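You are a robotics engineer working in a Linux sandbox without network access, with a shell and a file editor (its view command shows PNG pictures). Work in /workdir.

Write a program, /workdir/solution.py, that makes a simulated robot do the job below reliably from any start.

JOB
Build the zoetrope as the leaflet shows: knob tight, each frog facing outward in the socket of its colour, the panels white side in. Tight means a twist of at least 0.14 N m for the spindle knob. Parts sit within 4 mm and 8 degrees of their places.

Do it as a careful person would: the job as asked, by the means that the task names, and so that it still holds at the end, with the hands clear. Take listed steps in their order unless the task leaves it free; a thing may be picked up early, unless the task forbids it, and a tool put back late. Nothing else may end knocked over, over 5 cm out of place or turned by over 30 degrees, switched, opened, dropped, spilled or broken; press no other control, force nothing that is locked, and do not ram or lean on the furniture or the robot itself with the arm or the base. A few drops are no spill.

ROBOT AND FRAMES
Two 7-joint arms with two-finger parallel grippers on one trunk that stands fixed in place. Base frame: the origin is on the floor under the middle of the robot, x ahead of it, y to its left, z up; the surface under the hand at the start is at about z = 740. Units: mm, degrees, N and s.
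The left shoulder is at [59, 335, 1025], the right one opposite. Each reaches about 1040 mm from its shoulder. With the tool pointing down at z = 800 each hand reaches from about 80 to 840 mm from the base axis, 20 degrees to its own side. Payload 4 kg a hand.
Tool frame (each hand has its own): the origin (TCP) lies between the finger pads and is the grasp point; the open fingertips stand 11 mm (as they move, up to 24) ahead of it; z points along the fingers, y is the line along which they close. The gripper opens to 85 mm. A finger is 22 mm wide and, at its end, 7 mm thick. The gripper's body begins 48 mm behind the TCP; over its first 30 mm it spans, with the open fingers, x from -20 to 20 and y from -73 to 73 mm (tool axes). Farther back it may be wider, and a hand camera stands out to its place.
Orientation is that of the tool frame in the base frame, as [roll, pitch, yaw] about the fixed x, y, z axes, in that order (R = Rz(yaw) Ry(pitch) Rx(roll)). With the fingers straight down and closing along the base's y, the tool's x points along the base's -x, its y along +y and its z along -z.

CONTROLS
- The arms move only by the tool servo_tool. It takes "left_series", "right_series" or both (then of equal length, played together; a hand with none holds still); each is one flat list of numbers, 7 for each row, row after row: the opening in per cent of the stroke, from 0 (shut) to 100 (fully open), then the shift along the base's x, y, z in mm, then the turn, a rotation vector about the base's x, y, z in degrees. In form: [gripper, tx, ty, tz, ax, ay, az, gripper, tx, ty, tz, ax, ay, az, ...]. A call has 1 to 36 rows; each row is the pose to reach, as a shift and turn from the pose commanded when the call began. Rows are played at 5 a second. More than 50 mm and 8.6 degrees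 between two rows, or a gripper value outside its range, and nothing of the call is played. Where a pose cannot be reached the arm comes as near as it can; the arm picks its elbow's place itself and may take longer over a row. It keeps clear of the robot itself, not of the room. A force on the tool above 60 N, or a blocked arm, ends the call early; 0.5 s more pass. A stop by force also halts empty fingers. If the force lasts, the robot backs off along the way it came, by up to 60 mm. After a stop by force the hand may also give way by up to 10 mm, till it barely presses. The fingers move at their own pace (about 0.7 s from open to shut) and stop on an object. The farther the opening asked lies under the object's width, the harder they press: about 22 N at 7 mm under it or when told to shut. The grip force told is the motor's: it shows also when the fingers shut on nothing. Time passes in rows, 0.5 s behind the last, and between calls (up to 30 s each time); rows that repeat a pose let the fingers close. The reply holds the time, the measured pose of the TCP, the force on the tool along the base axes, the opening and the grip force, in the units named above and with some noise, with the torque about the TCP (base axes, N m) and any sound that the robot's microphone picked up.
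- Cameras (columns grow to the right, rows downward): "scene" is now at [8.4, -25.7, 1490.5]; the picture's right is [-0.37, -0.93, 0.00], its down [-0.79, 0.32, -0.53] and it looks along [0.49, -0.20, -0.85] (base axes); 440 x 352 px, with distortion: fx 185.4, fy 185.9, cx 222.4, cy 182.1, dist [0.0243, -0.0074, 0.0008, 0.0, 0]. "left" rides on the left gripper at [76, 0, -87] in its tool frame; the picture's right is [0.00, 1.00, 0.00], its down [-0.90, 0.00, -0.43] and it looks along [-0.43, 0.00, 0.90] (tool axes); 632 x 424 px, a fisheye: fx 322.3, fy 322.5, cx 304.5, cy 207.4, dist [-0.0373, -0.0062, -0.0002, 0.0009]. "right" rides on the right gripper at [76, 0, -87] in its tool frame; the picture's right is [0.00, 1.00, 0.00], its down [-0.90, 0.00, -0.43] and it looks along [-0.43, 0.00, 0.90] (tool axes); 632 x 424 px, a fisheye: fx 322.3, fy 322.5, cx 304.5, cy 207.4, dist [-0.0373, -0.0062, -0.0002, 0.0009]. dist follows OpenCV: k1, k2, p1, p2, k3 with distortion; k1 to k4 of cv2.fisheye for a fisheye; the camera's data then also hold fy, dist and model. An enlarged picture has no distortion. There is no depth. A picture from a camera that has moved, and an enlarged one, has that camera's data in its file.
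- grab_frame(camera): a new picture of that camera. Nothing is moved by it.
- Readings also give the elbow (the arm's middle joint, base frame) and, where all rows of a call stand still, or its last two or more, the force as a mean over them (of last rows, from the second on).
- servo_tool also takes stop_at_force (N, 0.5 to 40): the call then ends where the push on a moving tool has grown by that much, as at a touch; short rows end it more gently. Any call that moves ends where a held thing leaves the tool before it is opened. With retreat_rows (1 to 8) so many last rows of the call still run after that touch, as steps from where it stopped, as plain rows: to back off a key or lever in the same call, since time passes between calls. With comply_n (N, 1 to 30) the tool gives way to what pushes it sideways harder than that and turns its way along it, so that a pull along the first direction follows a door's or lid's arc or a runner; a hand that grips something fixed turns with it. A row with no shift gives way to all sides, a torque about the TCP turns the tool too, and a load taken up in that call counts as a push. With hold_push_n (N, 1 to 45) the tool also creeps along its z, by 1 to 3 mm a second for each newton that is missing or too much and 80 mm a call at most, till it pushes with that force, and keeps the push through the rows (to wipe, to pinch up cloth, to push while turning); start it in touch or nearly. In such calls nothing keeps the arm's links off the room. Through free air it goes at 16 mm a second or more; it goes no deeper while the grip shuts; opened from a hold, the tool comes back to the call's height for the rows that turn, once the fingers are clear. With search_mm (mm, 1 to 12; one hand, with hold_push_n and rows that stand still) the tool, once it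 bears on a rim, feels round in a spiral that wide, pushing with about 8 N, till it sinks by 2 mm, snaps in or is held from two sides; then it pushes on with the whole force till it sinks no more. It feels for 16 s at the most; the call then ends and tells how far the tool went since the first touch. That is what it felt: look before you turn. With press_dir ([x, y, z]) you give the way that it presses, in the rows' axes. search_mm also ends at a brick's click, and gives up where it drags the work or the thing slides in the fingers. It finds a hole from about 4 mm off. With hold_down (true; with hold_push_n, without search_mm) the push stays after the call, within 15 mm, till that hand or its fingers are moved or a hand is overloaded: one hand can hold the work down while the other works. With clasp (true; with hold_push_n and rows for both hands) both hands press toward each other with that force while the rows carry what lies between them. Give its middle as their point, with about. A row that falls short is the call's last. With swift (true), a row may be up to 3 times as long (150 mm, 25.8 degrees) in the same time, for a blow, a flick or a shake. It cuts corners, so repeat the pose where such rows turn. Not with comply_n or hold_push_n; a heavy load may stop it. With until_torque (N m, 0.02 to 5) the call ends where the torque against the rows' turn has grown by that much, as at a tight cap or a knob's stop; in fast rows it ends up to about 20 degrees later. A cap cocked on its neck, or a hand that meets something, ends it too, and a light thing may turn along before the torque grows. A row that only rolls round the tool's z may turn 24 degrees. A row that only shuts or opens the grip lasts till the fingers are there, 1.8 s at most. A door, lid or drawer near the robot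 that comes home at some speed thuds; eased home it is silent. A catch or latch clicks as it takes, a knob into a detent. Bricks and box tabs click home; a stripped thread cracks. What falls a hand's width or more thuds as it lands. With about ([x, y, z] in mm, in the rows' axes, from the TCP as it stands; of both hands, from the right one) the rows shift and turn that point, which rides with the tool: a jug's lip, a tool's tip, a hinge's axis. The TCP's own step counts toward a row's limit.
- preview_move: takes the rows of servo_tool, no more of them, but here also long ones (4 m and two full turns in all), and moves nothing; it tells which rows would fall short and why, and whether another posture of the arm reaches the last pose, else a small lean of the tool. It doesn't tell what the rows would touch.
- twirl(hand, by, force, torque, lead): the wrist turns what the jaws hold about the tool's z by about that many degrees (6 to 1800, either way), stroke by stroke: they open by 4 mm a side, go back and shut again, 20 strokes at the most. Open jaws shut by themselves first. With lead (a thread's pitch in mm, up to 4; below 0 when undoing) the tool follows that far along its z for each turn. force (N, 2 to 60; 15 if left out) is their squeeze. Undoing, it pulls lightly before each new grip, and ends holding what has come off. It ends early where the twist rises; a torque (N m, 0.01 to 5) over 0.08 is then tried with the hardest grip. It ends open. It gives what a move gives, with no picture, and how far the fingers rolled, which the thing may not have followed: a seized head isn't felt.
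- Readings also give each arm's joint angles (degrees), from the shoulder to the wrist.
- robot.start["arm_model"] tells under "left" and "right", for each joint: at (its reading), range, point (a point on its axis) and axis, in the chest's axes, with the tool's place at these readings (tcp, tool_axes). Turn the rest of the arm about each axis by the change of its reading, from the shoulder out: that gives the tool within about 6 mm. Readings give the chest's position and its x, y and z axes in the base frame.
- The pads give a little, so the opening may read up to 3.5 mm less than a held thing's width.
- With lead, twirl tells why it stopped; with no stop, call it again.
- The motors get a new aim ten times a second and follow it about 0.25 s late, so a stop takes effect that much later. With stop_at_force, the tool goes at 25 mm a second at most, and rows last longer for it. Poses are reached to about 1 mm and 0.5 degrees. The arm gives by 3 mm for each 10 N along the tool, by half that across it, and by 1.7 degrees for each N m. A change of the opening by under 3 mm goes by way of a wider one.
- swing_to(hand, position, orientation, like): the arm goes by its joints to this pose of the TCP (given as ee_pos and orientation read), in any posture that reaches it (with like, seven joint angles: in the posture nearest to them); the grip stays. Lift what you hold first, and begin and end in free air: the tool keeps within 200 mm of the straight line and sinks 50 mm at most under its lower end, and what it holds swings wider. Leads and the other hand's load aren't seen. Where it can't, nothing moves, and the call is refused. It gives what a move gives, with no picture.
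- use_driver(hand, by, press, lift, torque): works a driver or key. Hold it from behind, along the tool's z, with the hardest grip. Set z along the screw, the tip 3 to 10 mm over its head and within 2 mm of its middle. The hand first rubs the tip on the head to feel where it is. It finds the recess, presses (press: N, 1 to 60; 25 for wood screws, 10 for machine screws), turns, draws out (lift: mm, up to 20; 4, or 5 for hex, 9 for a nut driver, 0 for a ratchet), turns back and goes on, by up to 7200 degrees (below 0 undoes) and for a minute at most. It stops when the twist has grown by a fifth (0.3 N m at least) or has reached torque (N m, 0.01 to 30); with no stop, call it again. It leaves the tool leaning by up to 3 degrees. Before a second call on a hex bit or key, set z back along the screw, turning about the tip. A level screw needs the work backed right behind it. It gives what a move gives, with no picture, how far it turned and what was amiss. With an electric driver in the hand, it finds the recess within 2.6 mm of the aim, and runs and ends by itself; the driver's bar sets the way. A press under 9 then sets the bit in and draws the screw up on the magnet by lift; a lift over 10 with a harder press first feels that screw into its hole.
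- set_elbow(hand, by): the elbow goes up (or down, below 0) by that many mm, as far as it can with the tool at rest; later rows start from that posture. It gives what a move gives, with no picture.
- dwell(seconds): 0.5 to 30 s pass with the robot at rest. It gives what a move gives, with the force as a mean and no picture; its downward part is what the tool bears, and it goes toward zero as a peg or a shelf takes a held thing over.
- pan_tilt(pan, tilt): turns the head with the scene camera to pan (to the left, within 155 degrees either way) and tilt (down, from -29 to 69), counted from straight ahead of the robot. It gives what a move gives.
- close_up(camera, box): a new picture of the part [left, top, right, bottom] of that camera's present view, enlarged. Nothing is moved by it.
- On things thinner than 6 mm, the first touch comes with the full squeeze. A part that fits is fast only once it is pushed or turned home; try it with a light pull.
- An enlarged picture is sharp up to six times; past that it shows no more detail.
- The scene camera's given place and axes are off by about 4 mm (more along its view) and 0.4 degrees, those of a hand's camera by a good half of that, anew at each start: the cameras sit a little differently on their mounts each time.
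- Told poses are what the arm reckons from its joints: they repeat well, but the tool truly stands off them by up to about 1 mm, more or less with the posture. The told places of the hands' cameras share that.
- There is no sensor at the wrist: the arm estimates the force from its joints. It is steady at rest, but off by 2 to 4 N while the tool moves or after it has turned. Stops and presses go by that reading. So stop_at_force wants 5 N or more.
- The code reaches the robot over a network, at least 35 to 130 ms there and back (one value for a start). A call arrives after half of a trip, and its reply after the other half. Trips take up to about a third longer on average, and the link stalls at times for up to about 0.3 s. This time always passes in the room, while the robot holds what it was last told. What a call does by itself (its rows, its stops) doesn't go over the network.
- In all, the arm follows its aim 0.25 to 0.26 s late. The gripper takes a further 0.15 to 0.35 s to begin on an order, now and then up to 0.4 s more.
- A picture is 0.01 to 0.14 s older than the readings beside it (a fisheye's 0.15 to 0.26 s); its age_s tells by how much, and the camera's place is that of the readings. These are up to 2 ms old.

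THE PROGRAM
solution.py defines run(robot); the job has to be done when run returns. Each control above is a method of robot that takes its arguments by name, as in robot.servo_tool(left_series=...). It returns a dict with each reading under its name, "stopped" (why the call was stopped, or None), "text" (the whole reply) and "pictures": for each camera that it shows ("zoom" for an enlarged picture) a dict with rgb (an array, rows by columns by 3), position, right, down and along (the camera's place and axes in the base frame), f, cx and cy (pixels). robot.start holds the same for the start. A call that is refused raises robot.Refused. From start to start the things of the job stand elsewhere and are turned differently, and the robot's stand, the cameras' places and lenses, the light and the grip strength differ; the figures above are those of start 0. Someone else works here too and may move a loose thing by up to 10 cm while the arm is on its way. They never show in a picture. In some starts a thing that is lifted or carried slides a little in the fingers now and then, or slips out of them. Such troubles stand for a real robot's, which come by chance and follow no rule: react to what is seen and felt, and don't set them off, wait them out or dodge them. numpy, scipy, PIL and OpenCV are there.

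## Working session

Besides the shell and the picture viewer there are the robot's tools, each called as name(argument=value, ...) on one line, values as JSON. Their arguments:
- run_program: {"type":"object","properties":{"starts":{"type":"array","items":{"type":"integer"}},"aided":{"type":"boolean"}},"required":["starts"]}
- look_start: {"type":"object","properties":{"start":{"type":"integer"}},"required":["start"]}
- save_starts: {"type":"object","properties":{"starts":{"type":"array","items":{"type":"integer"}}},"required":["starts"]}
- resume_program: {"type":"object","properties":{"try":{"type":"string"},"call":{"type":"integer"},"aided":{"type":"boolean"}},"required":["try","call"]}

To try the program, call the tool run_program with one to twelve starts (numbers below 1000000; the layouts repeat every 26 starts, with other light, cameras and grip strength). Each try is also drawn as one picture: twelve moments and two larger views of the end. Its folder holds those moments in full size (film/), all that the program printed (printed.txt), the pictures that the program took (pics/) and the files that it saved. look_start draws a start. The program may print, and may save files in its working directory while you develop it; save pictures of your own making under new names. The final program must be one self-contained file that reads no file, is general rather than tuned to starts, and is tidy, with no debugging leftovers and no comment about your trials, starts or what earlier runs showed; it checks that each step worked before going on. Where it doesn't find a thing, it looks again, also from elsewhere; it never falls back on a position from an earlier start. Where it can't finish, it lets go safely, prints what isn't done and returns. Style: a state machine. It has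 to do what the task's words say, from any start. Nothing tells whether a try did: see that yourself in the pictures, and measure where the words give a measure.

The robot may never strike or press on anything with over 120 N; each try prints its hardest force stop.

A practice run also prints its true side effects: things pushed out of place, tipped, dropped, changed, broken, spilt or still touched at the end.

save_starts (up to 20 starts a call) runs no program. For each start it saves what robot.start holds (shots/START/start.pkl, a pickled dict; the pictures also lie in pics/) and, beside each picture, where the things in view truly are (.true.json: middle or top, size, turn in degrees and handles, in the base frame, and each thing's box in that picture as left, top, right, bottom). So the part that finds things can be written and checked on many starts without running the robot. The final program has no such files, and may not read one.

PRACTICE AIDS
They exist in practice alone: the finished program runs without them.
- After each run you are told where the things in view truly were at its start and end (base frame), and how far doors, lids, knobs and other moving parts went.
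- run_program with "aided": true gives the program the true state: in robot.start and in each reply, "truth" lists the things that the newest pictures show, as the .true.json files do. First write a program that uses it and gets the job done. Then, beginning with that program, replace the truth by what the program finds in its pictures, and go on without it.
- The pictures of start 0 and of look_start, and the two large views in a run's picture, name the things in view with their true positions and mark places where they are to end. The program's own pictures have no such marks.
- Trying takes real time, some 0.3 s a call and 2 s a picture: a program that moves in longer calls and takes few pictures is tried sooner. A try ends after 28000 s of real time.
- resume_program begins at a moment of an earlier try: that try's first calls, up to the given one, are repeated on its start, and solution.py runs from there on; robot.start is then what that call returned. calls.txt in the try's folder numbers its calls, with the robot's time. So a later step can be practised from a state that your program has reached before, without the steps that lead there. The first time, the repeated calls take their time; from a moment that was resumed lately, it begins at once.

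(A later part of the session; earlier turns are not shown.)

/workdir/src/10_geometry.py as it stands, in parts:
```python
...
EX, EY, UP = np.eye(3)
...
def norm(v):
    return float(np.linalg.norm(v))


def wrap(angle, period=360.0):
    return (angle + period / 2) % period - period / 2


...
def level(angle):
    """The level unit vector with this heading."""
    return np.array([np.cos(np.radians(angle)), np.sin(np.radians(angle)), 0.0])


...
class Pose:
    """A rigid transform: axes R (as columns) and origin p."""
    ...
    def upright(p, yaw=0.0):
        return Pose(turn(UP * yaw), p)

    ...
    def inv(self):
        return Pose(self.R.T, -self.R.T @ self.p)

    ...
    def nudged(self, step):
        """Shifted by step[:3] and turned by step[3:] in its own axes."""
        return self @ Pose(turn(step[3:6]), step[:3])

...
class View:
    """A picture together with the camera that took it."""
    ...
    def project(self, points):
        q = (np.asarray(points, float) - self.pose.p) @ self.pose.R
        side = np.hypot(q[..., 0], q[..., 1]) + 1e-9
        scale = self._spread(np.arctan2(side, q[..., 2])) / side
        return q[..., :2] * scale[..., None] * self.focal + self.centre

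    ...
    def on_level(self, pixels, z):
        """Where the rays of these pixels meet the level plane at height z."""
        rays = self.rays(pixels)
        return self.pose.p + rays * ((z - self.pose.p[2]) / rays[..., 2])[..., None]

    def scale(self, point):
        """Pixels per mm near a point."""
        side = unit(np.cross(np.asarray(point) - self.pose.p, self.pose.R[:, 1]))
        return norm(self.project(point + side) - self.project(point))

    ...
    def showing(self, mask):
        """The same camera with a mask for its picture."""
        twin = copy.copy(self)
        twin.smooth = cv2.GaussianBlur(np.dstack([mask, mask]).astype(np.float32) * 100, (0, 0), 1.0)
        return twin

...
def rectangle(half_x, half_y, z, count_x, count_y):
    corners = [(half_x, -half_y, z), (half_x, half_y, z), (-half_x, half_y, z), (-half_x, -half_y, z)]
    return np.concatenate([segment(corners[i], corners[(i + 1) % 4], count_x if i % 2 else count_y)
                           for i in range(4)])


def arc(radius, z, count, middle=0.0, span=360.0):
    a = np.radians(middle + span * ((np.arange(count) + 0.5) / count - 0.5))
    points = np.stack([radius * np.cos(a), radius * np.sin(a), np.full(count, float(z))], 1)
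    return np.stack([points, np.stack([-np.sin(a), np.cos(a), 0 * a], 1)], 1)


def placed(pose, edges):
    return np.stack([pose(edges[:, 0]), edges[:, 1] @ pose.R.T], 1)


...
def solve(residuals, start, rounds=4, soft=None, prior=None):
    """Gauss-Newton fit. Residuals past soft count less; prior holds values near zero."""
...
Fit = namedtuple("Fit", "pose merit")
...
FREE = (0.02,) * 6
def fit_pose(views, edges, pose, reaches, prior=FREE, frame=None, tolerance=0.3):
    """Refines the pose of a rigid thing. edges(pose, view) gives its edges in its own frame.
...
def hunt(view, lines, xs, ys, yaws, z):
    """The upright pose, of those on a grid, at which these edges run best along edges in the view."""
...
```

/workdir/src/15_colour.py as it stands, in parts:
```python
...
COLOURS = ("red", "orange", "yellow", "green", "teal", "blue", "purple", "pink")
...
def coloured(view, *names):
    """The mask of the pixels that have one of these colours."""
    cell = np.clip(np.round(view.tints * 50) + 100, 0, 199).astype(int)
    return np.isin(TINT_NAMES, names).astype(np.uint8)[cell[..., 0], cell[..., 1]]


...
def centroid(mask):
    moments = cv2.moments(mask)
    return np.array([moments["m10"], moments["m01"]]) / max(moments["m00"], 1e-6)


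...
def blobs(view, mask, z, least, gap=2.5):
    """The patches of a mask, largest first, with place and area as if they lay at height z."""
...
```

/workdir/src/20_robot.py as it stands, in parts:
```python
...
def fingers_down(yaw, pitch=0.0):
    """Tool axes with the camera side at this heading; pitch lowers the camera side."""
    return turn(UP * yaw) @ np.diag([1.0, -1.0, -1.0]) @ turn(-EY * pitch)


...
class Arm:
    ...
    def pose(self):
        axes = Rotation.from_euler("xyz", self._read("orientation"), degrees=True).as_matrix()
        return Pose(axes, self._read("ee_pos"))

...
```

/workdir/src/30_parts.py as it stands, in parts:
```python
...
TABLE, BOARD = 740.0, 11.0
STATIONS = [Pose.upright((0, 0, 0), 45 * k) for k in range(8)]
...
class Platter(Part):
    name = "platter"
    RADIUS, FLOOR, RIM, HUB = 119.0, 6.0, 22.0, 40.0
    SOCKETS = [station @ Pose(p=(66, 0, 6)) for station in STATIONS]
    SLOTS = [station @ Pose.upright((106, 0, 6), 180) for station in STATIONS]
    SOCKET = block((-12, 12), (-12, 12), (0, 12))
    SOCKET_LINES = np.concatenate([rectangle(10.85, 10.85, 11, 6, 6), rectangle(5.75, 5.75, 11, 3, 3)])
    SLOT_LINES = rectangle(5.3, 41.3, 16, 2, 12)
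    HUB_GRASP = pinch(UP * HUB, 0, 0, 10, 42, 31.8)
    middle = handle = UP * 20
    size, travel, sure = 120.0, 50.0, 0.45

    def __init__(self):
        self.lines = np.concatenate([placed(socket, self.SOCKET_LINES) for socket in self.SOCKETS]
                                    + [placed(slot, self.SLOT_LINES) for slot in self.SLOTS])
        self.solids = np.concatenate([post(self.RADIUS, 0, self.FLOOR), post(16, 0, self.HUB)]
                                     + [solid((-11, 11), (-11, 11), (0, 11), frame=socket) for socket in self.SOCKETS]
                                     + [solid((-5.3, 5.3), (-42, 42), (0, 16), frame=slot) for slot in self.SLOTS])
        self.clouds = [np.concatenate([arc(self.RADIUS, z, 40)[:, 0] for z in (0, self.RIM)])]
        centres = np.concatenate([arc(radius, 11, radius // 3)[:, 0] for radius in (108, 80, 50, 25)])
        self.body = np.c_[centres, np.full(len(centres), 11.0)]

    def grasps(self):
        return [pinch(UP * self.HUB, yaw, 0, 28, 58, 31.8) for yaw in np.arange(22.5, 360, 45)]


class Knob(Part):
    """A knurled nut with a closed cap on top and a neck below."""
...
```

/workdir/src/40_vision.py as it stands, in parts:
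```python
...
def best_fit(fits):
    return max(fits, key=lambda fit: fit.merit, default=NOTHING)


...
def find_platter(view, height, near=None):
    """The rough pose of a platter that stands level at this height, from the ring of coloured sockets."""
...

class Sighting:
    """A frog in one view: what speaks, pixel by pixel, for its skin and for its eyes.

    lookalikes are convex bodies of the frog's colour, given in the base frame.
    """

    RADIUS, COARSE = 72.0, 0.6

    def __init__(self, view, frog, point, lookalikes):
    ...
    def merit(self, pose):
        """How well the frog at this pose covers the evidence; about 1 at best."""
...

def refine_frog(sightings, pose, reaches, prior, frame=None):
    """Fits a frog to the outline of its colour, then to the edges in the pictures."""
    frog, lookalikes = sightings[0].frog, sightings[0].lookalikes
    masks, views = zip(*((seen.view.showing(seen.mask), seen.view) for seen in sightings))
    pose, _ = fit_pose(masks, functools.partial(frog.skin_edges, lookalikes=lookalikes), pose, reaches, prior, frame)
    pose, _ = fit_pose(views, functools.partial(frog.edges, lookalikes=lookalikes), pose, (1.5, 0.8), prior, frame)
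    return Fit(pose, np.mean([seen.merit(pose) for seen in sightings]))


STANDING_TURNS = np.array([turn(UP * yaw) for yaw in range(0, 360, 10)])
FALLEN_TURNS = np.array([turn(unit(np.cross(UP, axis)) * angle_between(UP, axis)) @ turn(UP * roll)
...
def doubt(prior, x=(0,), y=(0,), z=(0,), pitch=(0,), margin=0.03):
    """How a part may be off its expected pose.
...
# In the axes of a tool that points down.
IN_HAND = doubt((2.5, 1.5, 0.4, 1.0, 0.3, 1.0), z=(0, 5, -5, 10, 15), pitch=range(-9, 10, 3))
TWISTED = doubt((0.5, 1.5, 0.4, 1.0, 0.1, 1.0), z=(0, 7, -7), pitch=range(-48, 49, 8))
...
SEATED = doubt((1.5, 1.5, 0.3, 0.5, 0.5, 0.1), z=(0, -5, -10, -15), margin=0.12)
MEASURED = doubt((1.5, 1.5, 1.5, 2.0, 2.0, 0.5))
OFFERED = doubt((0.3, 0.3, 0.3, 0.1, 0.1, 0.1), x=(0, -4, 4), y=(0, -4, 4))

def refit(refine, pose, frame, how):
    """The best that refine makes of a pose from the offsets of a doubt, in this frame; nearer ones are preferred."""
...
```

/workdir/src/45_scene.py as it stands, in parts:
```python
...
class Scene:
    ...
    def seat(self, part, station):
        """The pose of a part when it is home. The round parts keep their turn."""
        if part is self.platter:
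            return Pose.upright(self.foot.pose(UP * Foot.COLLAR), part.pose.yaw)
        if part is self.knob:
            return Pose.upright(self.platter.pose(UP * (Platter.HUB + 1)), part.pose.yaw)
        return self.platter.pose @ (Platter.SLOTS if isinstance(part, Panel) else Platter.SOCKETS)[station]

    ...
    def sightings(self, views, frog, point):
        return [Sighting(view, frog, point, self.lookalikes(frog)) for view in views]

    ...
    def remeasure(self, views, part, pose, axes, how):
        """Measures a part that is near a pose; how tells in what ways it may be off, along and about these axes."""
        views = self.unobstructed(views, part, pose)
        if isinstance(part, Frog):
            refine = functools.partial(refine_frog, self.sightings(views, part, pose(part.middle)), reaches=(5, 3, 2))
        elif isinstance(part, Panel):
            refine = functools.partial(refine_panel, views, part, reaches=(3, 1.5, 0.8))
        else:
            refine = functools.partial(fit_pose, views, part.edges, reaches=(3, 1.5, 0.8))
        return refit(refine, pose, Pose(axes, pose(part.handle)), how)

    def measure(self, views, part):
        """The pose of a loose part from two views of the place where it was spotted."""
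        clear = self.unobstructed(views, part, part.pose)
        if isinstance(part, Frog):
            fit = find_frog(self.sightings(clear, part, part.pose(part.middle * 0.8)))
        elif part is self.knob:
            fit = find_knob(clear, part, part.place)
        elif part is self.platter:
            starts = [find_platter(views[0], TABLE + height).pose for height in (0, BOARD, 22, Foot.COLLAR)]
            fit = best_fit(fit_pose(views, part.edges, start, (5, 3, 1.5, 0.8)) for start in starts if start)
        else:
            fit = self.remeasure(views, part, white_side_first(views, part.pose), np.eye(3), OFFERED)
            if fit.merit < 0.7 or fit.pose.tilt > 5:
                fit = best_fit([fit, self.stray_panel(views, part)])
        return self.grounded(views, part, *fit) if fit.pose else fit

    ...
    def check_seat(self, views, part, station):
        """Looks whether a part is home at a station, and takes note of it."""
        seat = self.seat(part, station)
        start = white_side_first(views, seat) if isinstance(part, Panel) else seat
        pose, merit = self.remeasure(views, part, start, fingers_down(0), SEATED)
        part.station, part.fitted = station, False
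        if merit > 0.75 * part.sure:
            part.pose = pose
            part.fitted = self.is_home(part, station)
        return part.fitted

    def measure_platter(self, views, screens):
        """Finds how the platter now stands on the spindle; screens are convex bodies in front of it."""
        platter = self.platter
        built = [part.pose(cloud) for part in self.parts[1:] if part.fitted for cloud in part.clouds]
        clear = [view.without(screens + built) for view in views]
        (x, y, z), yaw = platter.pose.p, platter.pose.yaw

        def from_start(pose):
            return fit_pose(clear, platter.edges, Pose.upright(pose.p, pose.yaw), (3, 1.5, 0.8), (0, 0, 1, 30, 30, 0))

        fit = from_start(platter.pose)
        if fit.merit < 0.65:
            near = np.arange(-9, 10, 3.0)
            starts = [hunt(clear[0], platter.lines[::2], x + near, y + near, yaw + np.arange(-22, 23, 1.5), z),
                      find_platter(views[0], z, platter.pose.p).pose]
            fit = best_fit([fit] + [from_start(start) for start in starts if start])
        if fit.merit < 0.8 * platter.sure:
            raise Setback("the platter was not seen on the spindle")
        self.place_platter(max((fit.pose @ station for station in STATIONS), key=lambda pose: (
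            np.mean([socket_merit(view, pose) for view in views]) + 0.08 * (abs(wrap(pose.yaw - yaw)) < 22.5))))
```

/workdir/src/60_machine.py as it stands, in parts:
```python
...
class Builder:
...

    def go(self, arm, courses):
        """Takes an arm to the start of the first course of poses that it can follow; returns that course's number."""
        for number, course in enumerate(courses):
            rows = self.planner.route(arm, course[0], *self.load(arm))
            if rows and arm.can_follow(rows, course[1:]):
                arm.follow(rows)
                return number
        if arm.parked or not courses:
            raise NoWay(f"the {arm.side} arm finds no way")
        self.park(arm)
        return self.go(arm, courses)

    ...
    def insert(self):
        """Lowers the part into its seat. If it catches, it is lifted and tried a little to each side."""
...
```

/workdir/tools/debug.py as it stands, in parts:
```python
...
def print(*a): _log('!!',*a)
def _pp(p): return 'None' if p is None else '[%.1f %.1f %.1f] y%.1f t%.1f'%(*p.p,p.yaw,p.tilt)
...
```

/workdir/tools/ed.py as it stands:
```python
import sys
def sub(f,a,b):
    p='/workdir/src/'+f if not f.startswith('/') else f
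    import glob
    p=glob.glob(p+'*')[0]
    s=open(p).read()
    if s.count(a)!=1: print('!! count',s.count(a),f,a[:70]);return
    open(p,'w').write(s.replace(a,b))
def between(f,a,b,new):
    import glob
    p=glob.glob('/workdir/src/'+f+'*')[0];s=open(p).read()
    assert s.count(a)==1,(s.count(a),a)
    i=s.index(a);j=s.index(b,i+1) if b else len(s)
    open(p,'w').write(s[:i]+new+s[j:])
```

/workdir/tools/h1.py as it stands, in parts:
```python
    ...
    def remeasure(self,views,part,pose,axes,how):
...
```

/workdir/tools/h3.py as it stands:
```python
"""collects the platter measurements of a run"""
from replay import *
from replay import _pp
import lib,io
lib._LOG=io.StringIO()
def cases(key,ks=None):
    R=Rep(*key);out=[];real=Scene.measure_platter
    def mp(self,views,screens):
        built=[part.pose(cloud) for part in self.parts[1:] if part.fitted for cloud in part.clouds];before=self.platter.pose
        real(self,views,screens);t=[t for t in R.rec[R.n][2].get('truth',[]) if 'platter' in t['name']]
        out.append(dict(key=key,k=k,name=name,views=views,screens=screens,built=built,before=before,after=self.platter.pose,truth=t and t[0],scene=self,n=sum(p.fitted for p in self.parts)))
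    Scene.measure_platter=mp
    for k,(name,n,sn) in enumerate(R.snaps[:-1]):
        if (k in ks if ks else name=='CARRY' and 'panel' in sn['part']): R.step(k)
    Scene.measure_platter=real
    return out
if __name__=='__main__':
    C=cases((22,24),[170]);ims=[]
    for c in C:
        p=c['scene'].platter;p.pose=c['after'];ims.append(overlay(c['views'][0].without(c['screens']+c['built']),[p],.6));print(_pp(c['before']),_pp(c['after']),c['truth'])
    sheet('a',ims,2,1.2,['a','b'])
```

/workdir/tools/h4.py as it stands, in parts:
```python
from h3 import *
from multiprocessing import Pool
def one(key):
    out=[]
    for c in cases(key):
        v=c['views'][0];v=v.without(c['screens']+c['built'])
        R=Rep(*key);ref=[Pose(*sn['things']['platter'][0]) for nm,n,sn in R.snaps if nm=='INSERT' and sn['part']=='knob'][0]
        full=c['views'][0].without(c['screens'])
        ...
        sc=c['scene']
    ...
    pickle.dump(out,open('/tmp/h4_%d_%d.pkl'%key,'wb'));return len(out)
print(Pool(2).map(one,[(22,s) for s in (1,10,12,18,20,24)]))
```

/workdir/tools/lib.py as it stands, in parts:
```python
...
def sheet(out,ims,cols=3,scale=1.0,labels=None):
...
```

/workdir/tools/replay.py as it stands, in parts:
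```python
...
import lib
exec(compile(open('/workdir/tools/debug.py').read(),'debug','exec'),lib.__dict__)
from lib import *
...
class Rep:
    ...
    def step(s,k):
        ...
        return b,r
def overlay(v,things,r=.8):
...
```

```bash
cd /workdir/tools; cat > /tmp/e2.py <<'E'
import sys; sys.path.insert(0,'/workdir/tools')
from ed import *
sub('60',"    def go(self, arm, courses):","    def go(self, arm, courses, again=True):")
sub('60',"        if arm.parked or not courses:","        if arm.parked or not courses or not again:")
sub('60',"        return self.go(arm, courses)","        return self.go(arm, courses, again=False)")
E
python3 /tmp/e2.py; ls /tmp/h4*; sed -i 's/for s in (1,10,12,18,20,24)/for s in (20,)/' h4.py; time python3 h4.py; cat > h5.py <<'E'
from replay import *
from replay import _pp
def load(s,run=22):
    out=[]
    for c in pickle.load(open('/tmp/h4_%d_%d.pkl'%(run,s),'rb')):
        v=View.__new__(View);vars(v).update(c['view']);v.pose=Pose(**v.pose);v.smooth=cv2.GaussianBlur(v.rgb.astype(np.float32),(0,0),0.8)
        c['view']=v
        for k in('before','after','ref'): c[k]=Pose(**c[k])
        out.append(c)
    return out
if __name__=='__main__':
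    P=Platter()
    for s in (1,10,12,18,20,24):
        C=load(s);print(s,_pp(C[0]['ref']))
        print(' '.join('%d:%s'%(c['k'],np.round(c['after'].p-c['ref'].p,1)) for c in C[1::2]))
        print('  truth',{tuple(c['truth']['centre']) for c in C if c['truth']})
    C=load(24);c=C[-3];P.pose=Pose.upright(c['ref'].p,c['after'].yaw)
    c2=load(12)[1];Q=Platter();Q.pose=c2['after']
    sheet('a',[overlay(c['view'],[P],.6),overlay(c2['view'],[Q],.6)],1,1.5)
E
python3 h5.py
```

```text
/tmp/h4_22_1.pkl
/tmp/h4_22_10.pkl
/tmp/h4_22_12.pkl
/tmp/h4_22_18.pkl
/tmp/h4_22_24.pkl
[14]
1 [571.2 -93.2 771.6] y-177.1 t0.0
97:[ 2.  -1.7  0.9] 104:[ 1.9 -1.6  0.9] 111:[ 1.2 -1.2  0.6] 118:[ 0.7 -1.2  0.1] 128:[ 2.3 -2.4  0.8] 135:[ 0.8 -2.5  0.8] 138:[ 0.5 -1.5  0.2] 147:[ 0.5 -1.8  0.4] 158:[ 1.  -1.6  0.9]
  truth {(573.0, -94.0, 792.0)}
10 [440.3 -246.2 772.3] y-26.4 t0.0
97:[-0.4 -0.4  0.3] 104:[-0.6  0.  -0. ] 111:[-0.7 -0.3 -0. ] 118:[-0.7 -0.2 -0.8] 125:[-0.5 -0.5 -0.8] 132:[-0.4 -0.2 -0.3] 139:[-0.3  0.3  0.6] 146:[-0.9  0.2  0.3]
  truth {(440.0, -247.0, 792.0), (441.0, -247.0, 792.0), (440.0, -246.0, 792.0), (441.0, -246.0, 792.0)}
12 [586.2 -85.1 772.9] y-30.1 t0.0
89:[-1.5 -0.7  0.2] 96:[-1.4 -0.6  0.1] 103:[-1.2  1.1 -0.9] 110:[-1.6 -0.1 -0.5] 117:[-1.4 -0.2  0.1] 124:[-0.7 -0.6 -0.4] 133:[-1.4  0.8 -0.6] 140:[-1.   0.1  0.2]
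  truth {(585.0, -85.0, 792.0)}
18 [500.5 -117.2 771.8] y-175.9 t0.0
88:[-0.4 -0.5  0.6] 95:[-0.4 -0.6  0.7] 102:[-0.3 -1.   0.8] 109:[ 0.  -1.1  0.6] 116:[-1.  -0.8  0. ] 123:[ 0.  -0.9 -0.2] 126:[-0.3 -0.8 -0.6] 133:[-0.3  0.2  0.9] 142:[-0.8 -0.2  0.1]
  truth {(500.0, -119.0, 792.0), (500.0, -118.0, 792.0)}
20 [428.4 -110.1 772.2] y108.0 t0.0
96:[-1.4 -0.4  0.1] 103:[-0.6 -1.   0.7] 110:[-0.  -0.4  0.1] 117:[-0.5 -0.4 -0.3] 125:[-0.5 -0.2 -0.1] 132:[-0.4 -0.4  0.5] 141:[-0.5 -0.4 -0.2]
  truth {(428.0, -110.0, 792.0), (428.0, -111.0, 792.0)}
24 [513.8 -253.4 772.3] y30.1 t0.0
128:[ 1.1 -0.7  0.1] 135:[-0.6 -0.5  0. ] 142:[-0.8 -1.4  0.5] 149:[-0.2 -2.   0.2] 156:[ 0.5 -2.1 -0.2] 163:[ 0.9 -2.   0.5] 170:[ 1.4 -4.8  1.3] 173:[ 1.8 -4.5  1.3] 176:[-0.8 -0.6  0.3] 183:[-0.7 -1.9  0. ]
  truth {(515.0, -255.0, 792.0), (514.0, -255.0, 792.0), (515.0, -254.0, 792.0), (514.0, -254.0, 792.0)}
real	0m12.178s
user	0m12.017s
sys	0m0.338s
```

View /workdir/pics/a.png

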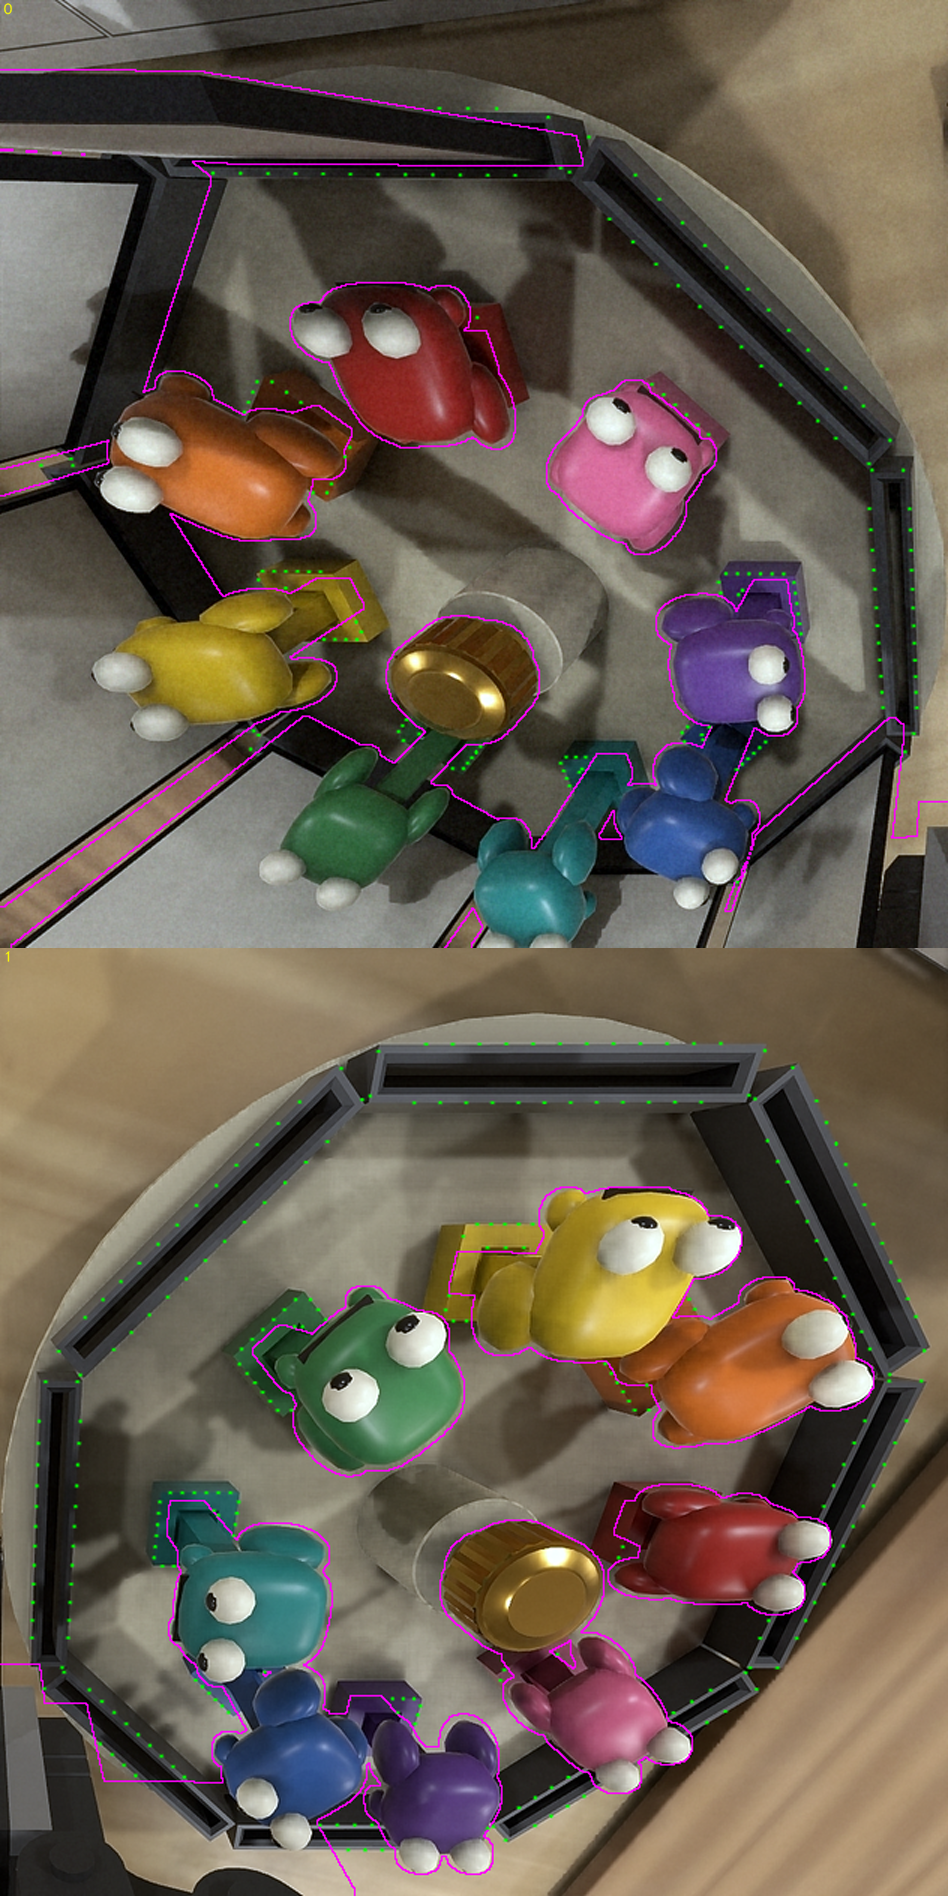

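```bash
cd /workdir/tools; cat > h6.py <<'E'
from h5 import *
from multiprocessing import Pool
P=Platter();K=Knob()
TR={1:(573,-94),10:(440.4,-246.6),12:(585,-85),18:(500,-118.5),20:(428,-110.5),24:(514.5,-254.5)}
def lines(h,hy=38.8): return np.concatenate([placed(s,rectangle(h,hy,16,1,12)) for s in P.SLOTS])
def rim(pose,view):
    e=arc(119,6,64);eye=pose.inv()(view.pose.p);p=e[:,0];top=p+(eye-p)*(16/(eye[2]-6))
    r=np.max([top@s.R[:,0] for s in STATIONS],0)
    return e[r>113]
V={'old':lambda p,v:P.lines,'in':lambda p,v:np.r_[P.lines,L],'inrim':lambda p,v:np.r_[P.lines,L,rim(p,v)]}
L=lines(2.7)
def one(s):
    out=[];rng=np.random.default_rng(s)
    for c in load(s):
        v=c['view'];T=np.r_[TR[s],772];row={}
        st=[Pose.upright(T+np.r_[level(a)[:2]*r,0],c['after'].yaw+y) for a,r,y in((0,0,0),(0,2.5,1),(90,2.5,-1),(180,2.5,1),(270,2.5,-1))]
        for n,f in V.items():
            F=[fit_pose([v],f,p,(3,1.5,.8),(0,0,1,30,30,0)) for p in st]
            row[n]=np.array([np.r_[x.pose.p-T,wrap(x.pose.yaw-c['after'].yaw),x.merit] for x in F])
        p=fit_pose([v],V['inrim'],st[0],(3,1.5,.8),(0,0,1,30,30,0)).pose
        row['h']=[fit_pose([v],lambda *_:lines(h),p,(.8,),(30,)*6,tolerance=.15).merit for h in(2.1,2.3,2.5,2.7,2.9,3.1)]
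        row['r']=[fit_pose([v],lambda p,v:rim(p,v)*[[r/119,r/119,1],[1,1,1]],p,(.8,),(30,)*6,tolerance=.15).merit for r in(117.5,118,118.5,119,119.5,120)]
        out.append((s,c['k'],c['n'],row))
    return out
D=sum(Pool(2).map(one,list(TR)),[]);pickle.dump(D,open('/tmp/h6.pkl','wb'))
print(np.mean([d[3]['h'] for d in D],0),np.mean([d[3]['r'] for d in D],0))
for n in V:
    A=np.array([d[3][n] for d in D]);e=np.linalg.norm(A[...,:2],axis=2);b=A[np.arange(len(A)),A[...,4].argmax(1)]
    print(n,'err pct',np.percentile(e,[50,90,97,100]),'best-of',np.percentile(np.linalg.norm(b[:,:2],axis=1),[50,90,100]),'merit',np.percentile(b[:,4],[0,10,50]),'spread>1',(np.linalg.norm(A[...,:2]-b[:,None,:2],axis=2)>1).mean(), 'wrong merit',np.percentile(A[...,4][np.linalg.norm(A[...,:2]-b[:,None,:2],axis=2)>1.5].tolist() or [0],[50,100]))
E
time python3 h6.py
```

```text
[0.3 0.3 0.3 0.2 0.2 0.2] [0.1 0.1 0.1 0.1 0.2 0.4]
old err pct [1.2 2.3 2.6 3.6] best-of [0.8 1.6 2.2] merit [0.7 0.9 0.9] spread>1 0.40784313725490196 wrong merit [0.3 0.6]
in err pct [1.4 2.2 2.6 3.3] best-of [0.9 1.6 2.3] merit [0.6 0.6 0.7] spread>1 0.5137254901960784 wrong merit [0.3 0.6]
inrim err pct [1.3 2.2 2.5 3.2] best-of [0.9 1.6 2.2] merit [0.6 0.6 0.7] spread>1 0.5313725490196078 wrong merit [0.3 0.5]
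real	0m27.299s
user	0m50.183s
sys	0m0.400s
```

```bash
cd /workdir/tools; cat > /tmp/e3.py <<'E'
import sys; sys.path.insert(0,'/workdir/tools')
from ed import *
sub('30',"RADIUS, FLOOR, RIM, HUB = 119.0,","RADIUS, FLOOR, RIM, HUB = 120.0,")
# 4 frog merit
between('40',"def refine_frog(","STANDING_TURNS =",'''def refine_frog(sightings, pose, reaches, prior, frame=None, strictness=0.0):
    """Fits a frog to the outline of its colour, then to the edges; strictness is the weight of these in the merit."""
    frog, lookalikes = sightings[0].frog, sightings[0].lookalikes
    masks, views = zip(*((seen.view.showing(seen.mask), seen.view) for seen in sightings))
    pose, _ = fit_pose(masks, functools.partial(frog.skin_edges, lookalikes=lookalikes), pose, reaches, prior, frame)
    pose, share = fit_pose(views, functools.partial(frog.edges, lookalikes=lookalikes), pose, (1.5, 0.8), prior, frame)
    return Fit(pose, np.mean([seen.merit(pose) for seen in sightings]) + strictness * (share - 0.85))


''')
sub('45',"""            refine = functools.partial(refine_frog, self.sightings(views, part, pose(part.middle)), reaches=(5, 3, 2))""",
"""            sightings = self.sightings(views, part, pose(part.middle))
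            refine = functools.partial(refine_frog, sightings, reaches=(5, 3, 2), strictness=0.35)""")
sub('40',"pitch=range(-9, 10, 3))","pitch=range(-12, 13, 3))")
sub('40',"""OFFERED = doubt(""","""ON_SPINDLE = doubt((0, 0, 1, 30, 30, 0), x=range(-4, 5, 2), y=range(-4, 5, 2))
LOOSE = doubt(FREE, x=(0, -2.5, 2.5), y=(0, -2.5, 2.5), z=(0, -5, 5))
OFFERED = doubt(""")
between('45',"        def from_start(pose):","        if fit.merit < 0.8 * platter.sure:",'''        refine = functools.partial(fit_pose, clear, platter.edges, reaches=(3, 1.5, 0.8))
        fit = refit(refine, Pose.upright((x, y, z), yaw), Pose(p=(x, y, z)), ON_SPINDLE)
        if fit.merit < 0.75:
            near = np.arange(-9, 10, 3.0)
            starts = [hunt(clear[0], platter.lines[::2], x + near, y + near, yaw + np.arange(-22, 23, 1.5), z),
                      find_platter(views[0], z, platter.pose.p).pose]
            fit = best_fit([fit] + [refit(refine, start, start, ON_SPINDLE) for start in starts if start])
''')
sub('45',"""platter.pose.p, platter.pose.yaw

        refine""","""platter.pose.p, platter.pose.yaw
        refine""")
sub('40','''class Sighting:''','''def lean_platter(views, pose):
    """A rough pose of the platter, shifted and tilted until its sockets are at the patches of their colours."""
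    middles = np.array([socket(UP * 7) for socket in Platter.SOCKETS])
    seen = []
    for view, (colour, middle) in itertools.product(views, zip(COLOURS, middles)):
        patches = [centroid(blob.mask) for blob in blobs(view, coloured(view, colour), pose(middle)[2], 250)]
        seen += [(view, middle, patch, view.scale(pose(middle))) for patch in patches
                 if norm(view.on_level(patch, pose(middle)[2]) - pose(middle)) < 30]

    def residuals(step):
        return np.ravel([(view.project(pose.nudged(step)(middle)) - patch) / scale for view, middle, patch, scale in seen])

    if len(seen) < 6:
        return pose
    return pose.nudged(solve(residuals, solve(residuals, np.zeros(6), 6, 10.0, FREE), 8, 2.0, FREE))


class Sighting:''')
between('45',"            starts = [find_platter(views[0], TABLE + height)","        else:\n            fit = self.remeasure(views, part, white",'''            fit = best_fit(find_platter(views[0], TABLE + height) for height in range(0, 80, 11))
            if fit.pose:
                leaning = lean_platter(views, fit.pose)
                fit = best_fit(self.remeasure(views, part, start, np.eye(3), LOOSE)
                               for start in (Pose.upright(leaning.p, leaning.yaw), leaning))
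''')
# 10
sub('45',"""        pose, merit = self.remeasure(views, part, start, fingers_down(0), SEATED)""",
"""        pose, merit = self.remeasure(views, part, start, fingers_down(seat.yaw), SEATED)""")
E
python3 /tmp/e3.py; cat > h7.py <<'E'
from replay import *
from replay import _pp
import lib,io,time
from multiprocessing import Pool
def one(key):
    R=Rep(*key);lib._LOG=io.StringIO();o=[]
    real=lib.lean_platter
    def lp(v,p): r=real(v,p);o.append(_pp(p)+' -> '+_pp(r));return r
    lib.lean_platter=lp
    for k,(name,n,sn) in enumerate(R.snaps[:-1]):
        if name=='LOCATE' and sn['part']=='platter':
            t=time.time();b,r=R.step(k);o[-1]+=' => %s m%.2f %s %.0fs'%(_pp(b.part.pose),b.part.merit,key,time.time()-t)
    lib.lean_platter=real
    return o
for o in Pool(2).imap(one,[(22,s) for s in (1,4,5,10,12,16,18,20,23,24)]): print('\n'.join(o))
E
python3 h7.py; python3 slides.py 22 | cut -c1-150
```

```text
[580.3 -412.1 740.0] y177.0 t0.0 -> [580.0 -413.1 751.7] y177.7 t0.8 => [579.8 -412.9 751.3] y177.8 t0.1 m0.83 (22, 1) 6s
[580.5 -411.4 740.0] y177.0 t0.0 -> [579.9 -412.9 751.9] y177.8 t1.8 => [579.8 -412.7 751.2] y177.7 t0.1 m0.80 (22, 1) 5s
[579.8 -411.9 740.0] y177.0 t0.0 -> [579.5 -412.9 752.1] y177.7 t1.4 => [579.4 -412.7 751.1] y177.8 t0.1 m0.80 (22, 1) 5s
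[580.3 -411.9 740.0] y177.0 t0.0 -> [579.8 -413.1 752.0] y177.8 t1.7 => [579.7 -412.9 751.2] y177.8 t0.1 m0.80 (22, 1) 5s
[580.0 -412.2 740.0] y177.0 t0.0 -> [579.5 -413.1 752.4] y177.7 t1.2 => [579.5 -412.8 751.3] y177.7 t0.1 m0.78 (22, 1) 5s
[580.2 -412.5 740.0] y177.0 t0.0 -> [579.4 -413.3 751.7] y177.6 t1.6 => [579.2 -413.0 751.2] y177.7 t0.1 m0.74 (22, 1) 5s
[593.0 -385.7 751.0] y-3.0 t0.0 -> [593.0 -386.2 753.2] y-2.8 t0.7 => [592.8 -386.0 751.2] y-2.8 t0.1 m0.90 (22, 4) 6s
[552.9 -657.6 751.0] y-109.5 t0.0 -> [552.8 -658.1 753.0] y-109.6 t0.5 => [552.6 -657.9 751.5] y-109.6 t0.2 m0.84 (22, 5) 5s
[483.2 -641.8 751.0] y-27.0 t0.0 -> [483.1 -642.2 753.3] y-26.8 t0.6 => [483.2 -641.9 751.4] y-26.8 t0.2 m0.87 (22, 10) 4s
[532.8 -427.9 751.0] y-31.5 t0.0 -> [533.3 -428.3 753.1] y-30.9 t0.4 => [533.1 -428.2 751.3] y-30.8 t0.1 m0.88 (22, 12) 4s
[357.0 -658.1 740.0] y-157.5 t0.0 -> [355.7 -657.7 751.6] y-157.8 t0.3 => [355.3 -657.6 751.6] y-157.8 t0.3 m0.85 (22, 16) 4s
[432.4 -439.6 740.0] y114.0 t0.0 -> [431.4 -440.5 753.3] y114.9 t0.7 => [431.2 -440.3 751.6] y114.9 t0.3 m0.84 (22, 18) 5s
[375.4 -505.9 751.0] y108.0 t0.0 -> [375.2 -506.5 752.5] y108.1 t0.7 => [374.8 -506.4 751.2] y108.0 t0.1 m0.87 (22, 20) 4s
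[436.3 -528.4 740.0] y-177.0 t0.0 -> [436.5 -527.4 752.4] y-177.6 t0.8 => [436.1 -527.2 751.7] y-177.5 t0.3 m0.86 (22, 23) 4s
[394.9 -566.6 751.0] y30.0 t0.0 -> [394.7 -567.0 752.7] y30.2 t0.8 => [394.3 -566.7 751.4] y30.2 t0.2 m0.85 (22, 24) 5s
1 H 43 CARRY pink frog 549.3 [18.4 45.9 71.9] 0 0 [29.0, 33.0, 43.0]
1 H 85 HAND_OVER teal frog 850.1 [ -9.5  33.4 118. ] 43 83 [29.0, 33.0, 79.0]
1 H 158 CARRY panel 8 1376.4 [-58.5  50.4  86.7] 0 0 [76.0, 4.0, 100.0]
10 H 46 CARRY pink frog 560.6 [-19.7 -48.   72.8] 0 0 [29.0, 33.0, 43.0]
10 H 97 CARRY panel 1 879.4 [ 0.7 -1.   7.1] 0 0 [76.0, 4.0, 100.0]
10 H 132 CARRY panel 6 1090.5 [-0.7  0.5  7.1] 0 0 [76.0, 4.0, 100.0]
10 H 146 CARRY panel 8 1179.0 [-57.5 -50.4  85.8] 0 0 [76.0, 4.0, 100.0]
12 H 21 CARRY pink frog 422.8 [236.6   1.3 109.8] 0 0 [29.0, 33.0, 79.0]
12 H 54 CARRY yellow frog 717.9 [-2.6 -0.7  3.8] 5 0 [29.0, 32.0, 65.0]
12 H 140 CARRY panel 8 1298.4 [-59.   50.2  86.5] 0 0 [76.0, 4.0, 100.0]
16 H 22 CARRY pink frog 423.4 [ -10.5 -134.   109.1] 0 0 [29.0, 32.0, 53.0]
16 H 160 CARRY panel 8 1234.2 [-59.2 -51.8  85.9] 0 0 [76.0, 4.0, 100.0]
18 H 33 CARRY pink frog 558.9 [19.  47.1 72.2] 0 0 [29.0, 33.0, 43.0]
18 H 40 CARRY orange frog 599.7 [ 2.9  0.4 -0.7] 0 0 [29.0, 32.0, 53.0]
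18 H 78 HAND_OVER blue frog 890.4 [  8.2  35.2 104.4] 85 75 [29.0, 34.0, 72.0]
18 H 142 CARRY panel 8 1370.0 [-75.3 -50.   72.1] 0 1 [76.0, 4.0, 100.0]
20 H 21 CARRY pink frog 520.5 [-95.7 131.2  98.6] 0 0 [29.0, 32.0, 65.0]
20 H 38 CARRY yellow frog 686.8 [-0.5  0.1  5.9] 1 0 [29.0, 32.0, 65.0]
20 H 41 CARRY yellow frog 738.8 [-0.8  0.5  6.4] 0 0 [29.0, 32.0, 65.0]
20 H 44 SET_ASIDE yellow frog 794.3 [0.1 0.2 5. ] 3 0 [29.0, 32.0, 65.0]
20 H 103 CARRY panel 2 1173.3 [ 0.9 -0.  10.7] 0 0 [76.0, 4.0, 100.0]
20 H 154 SET_ASIDE panel 8 1459.4 [-303.4  -47.7   79.1] 2 0 [76.0, 4.0, 100.0]
20 H 167 SET_ASIDE panel 8 1496.9 [-303.5  -49.    75.5] 2 0 [76.0, 4.0, 100.0]
23 H 16 CARRY platter 194.0 [ 2.6  0.1 17.7] 1 1 [238.0, 238.0, 40.0]
23 DROP 23 SET_ASIDE knob 234.3 [294.3, -444.8, 859.9] None
24 H 51 CARRY pink frog 642.2 [-17.8 -47.5  72.7] 0 0 [29.0, 33.0, 43.0]
24 H 65 HAND_OVER orange frog 752.1 [-22.   35.7 105.5] 69 160 [29.0, 32.0, 53.0]
24 H 69 CARRY orange frog 849.7 [-0.4 -0.2 -3.9] 11 0 [29.0, 32.0, 53.0]
24 H 72 CARRY orange frog 914.5 [ 0.5  0.2 -5.3] 14 0 [29.0, 32.0, 53.0]
24 H 100 HAND_OVER green frog 1106.1 [-18.7  34.9 116.6] 44 45 [29.0, 32.0, 75.0]
24 H 108 HAND_OVER purple frog 1209.6 [ 13.6  35.6 110.3] 44 30 [29.0, 35.0, 60.0]
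24 H 116 HAND_OVER teal frog 1307.6 [-12.7  35.5 113.8] 70 159 [29.0, 33.0, 79.0]
24 H 176 CARRY panel 7 1802.2 [ 3.1 -0.4 -2.7] 3 0 [76.0, 4.0, 100.0]
24 H 183 CARRY panel 8 1851.2 [-58.7 -49.5  84.9] 0 0 [76.0, 4.0, 100.0]
4 DROP 33 CARRY orange frog 559.0 [582.1, 361.2, 926.2] None
4 H 56 CARRY orange frog 742.2 [1.1 0.7 0.5] 7 0 [29.0, 32.0, 53.0]
4 H 70 HAND_OVER pink frog 836.5 [141.2 -62.4  -7.4] 0 104 [29.0, 35.0, 60.0]
4 H 71 CARRY pink frog 877.4 [-19.2  45.6  72. ] 0 0 [29.0, 35.0, 60.0]
4 DROP 84 PICK blue frog 994.9 [387.0, 332.8, 831.7] None
4 H 119 CARRY panel 4 1353.6 [-0.8 -0.4  3.6] 1 0 [76.0, 4.0, 100.0]
4 H 133 CARRY panel 6 1449.7 [-0.8 -0.1  6.1] 1 0 [76.0, 4.0, 100.0]
4 H 140 CARRY panel 7 1518.3 [-0.7  0.6  3. ] 3 0 [76.0, 4.0, 100.0]
4 H 149 CARRY panel 8 1582.5 [-75.4 -50.9  72.1] 0 0 [76.0, 4.0, 100.0]
5 H 31 CARRY pink frog 602.5 [  -5.9 -127.8  129.3] 0 0 [29.0, 35.0, 60.0]
5 H 34 CARRY pink frog 670.6 [  -9.7 -127.6  130.3] 0 0 [29.0, 35.0, 60.0]
5 H 62 HAND_OVER red frog 917.4 [-9.  34.9 87.4] 89 67 [29.0, 33.0, 43.0]
5 DROP 98 CARRY panel 1 1204.8 [373.7, -176.5, 954.5] None
5 H 140 CARRY panel 7 1483.8 [2.1 0.8 8.2] 1 0 [76.0, 4.0, 100.0]
5 H 150 CARRY panel 8 1539.0 [-57.3 -49.1  85.2] 2 0 [76.0, 4.0, 100.0]
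```

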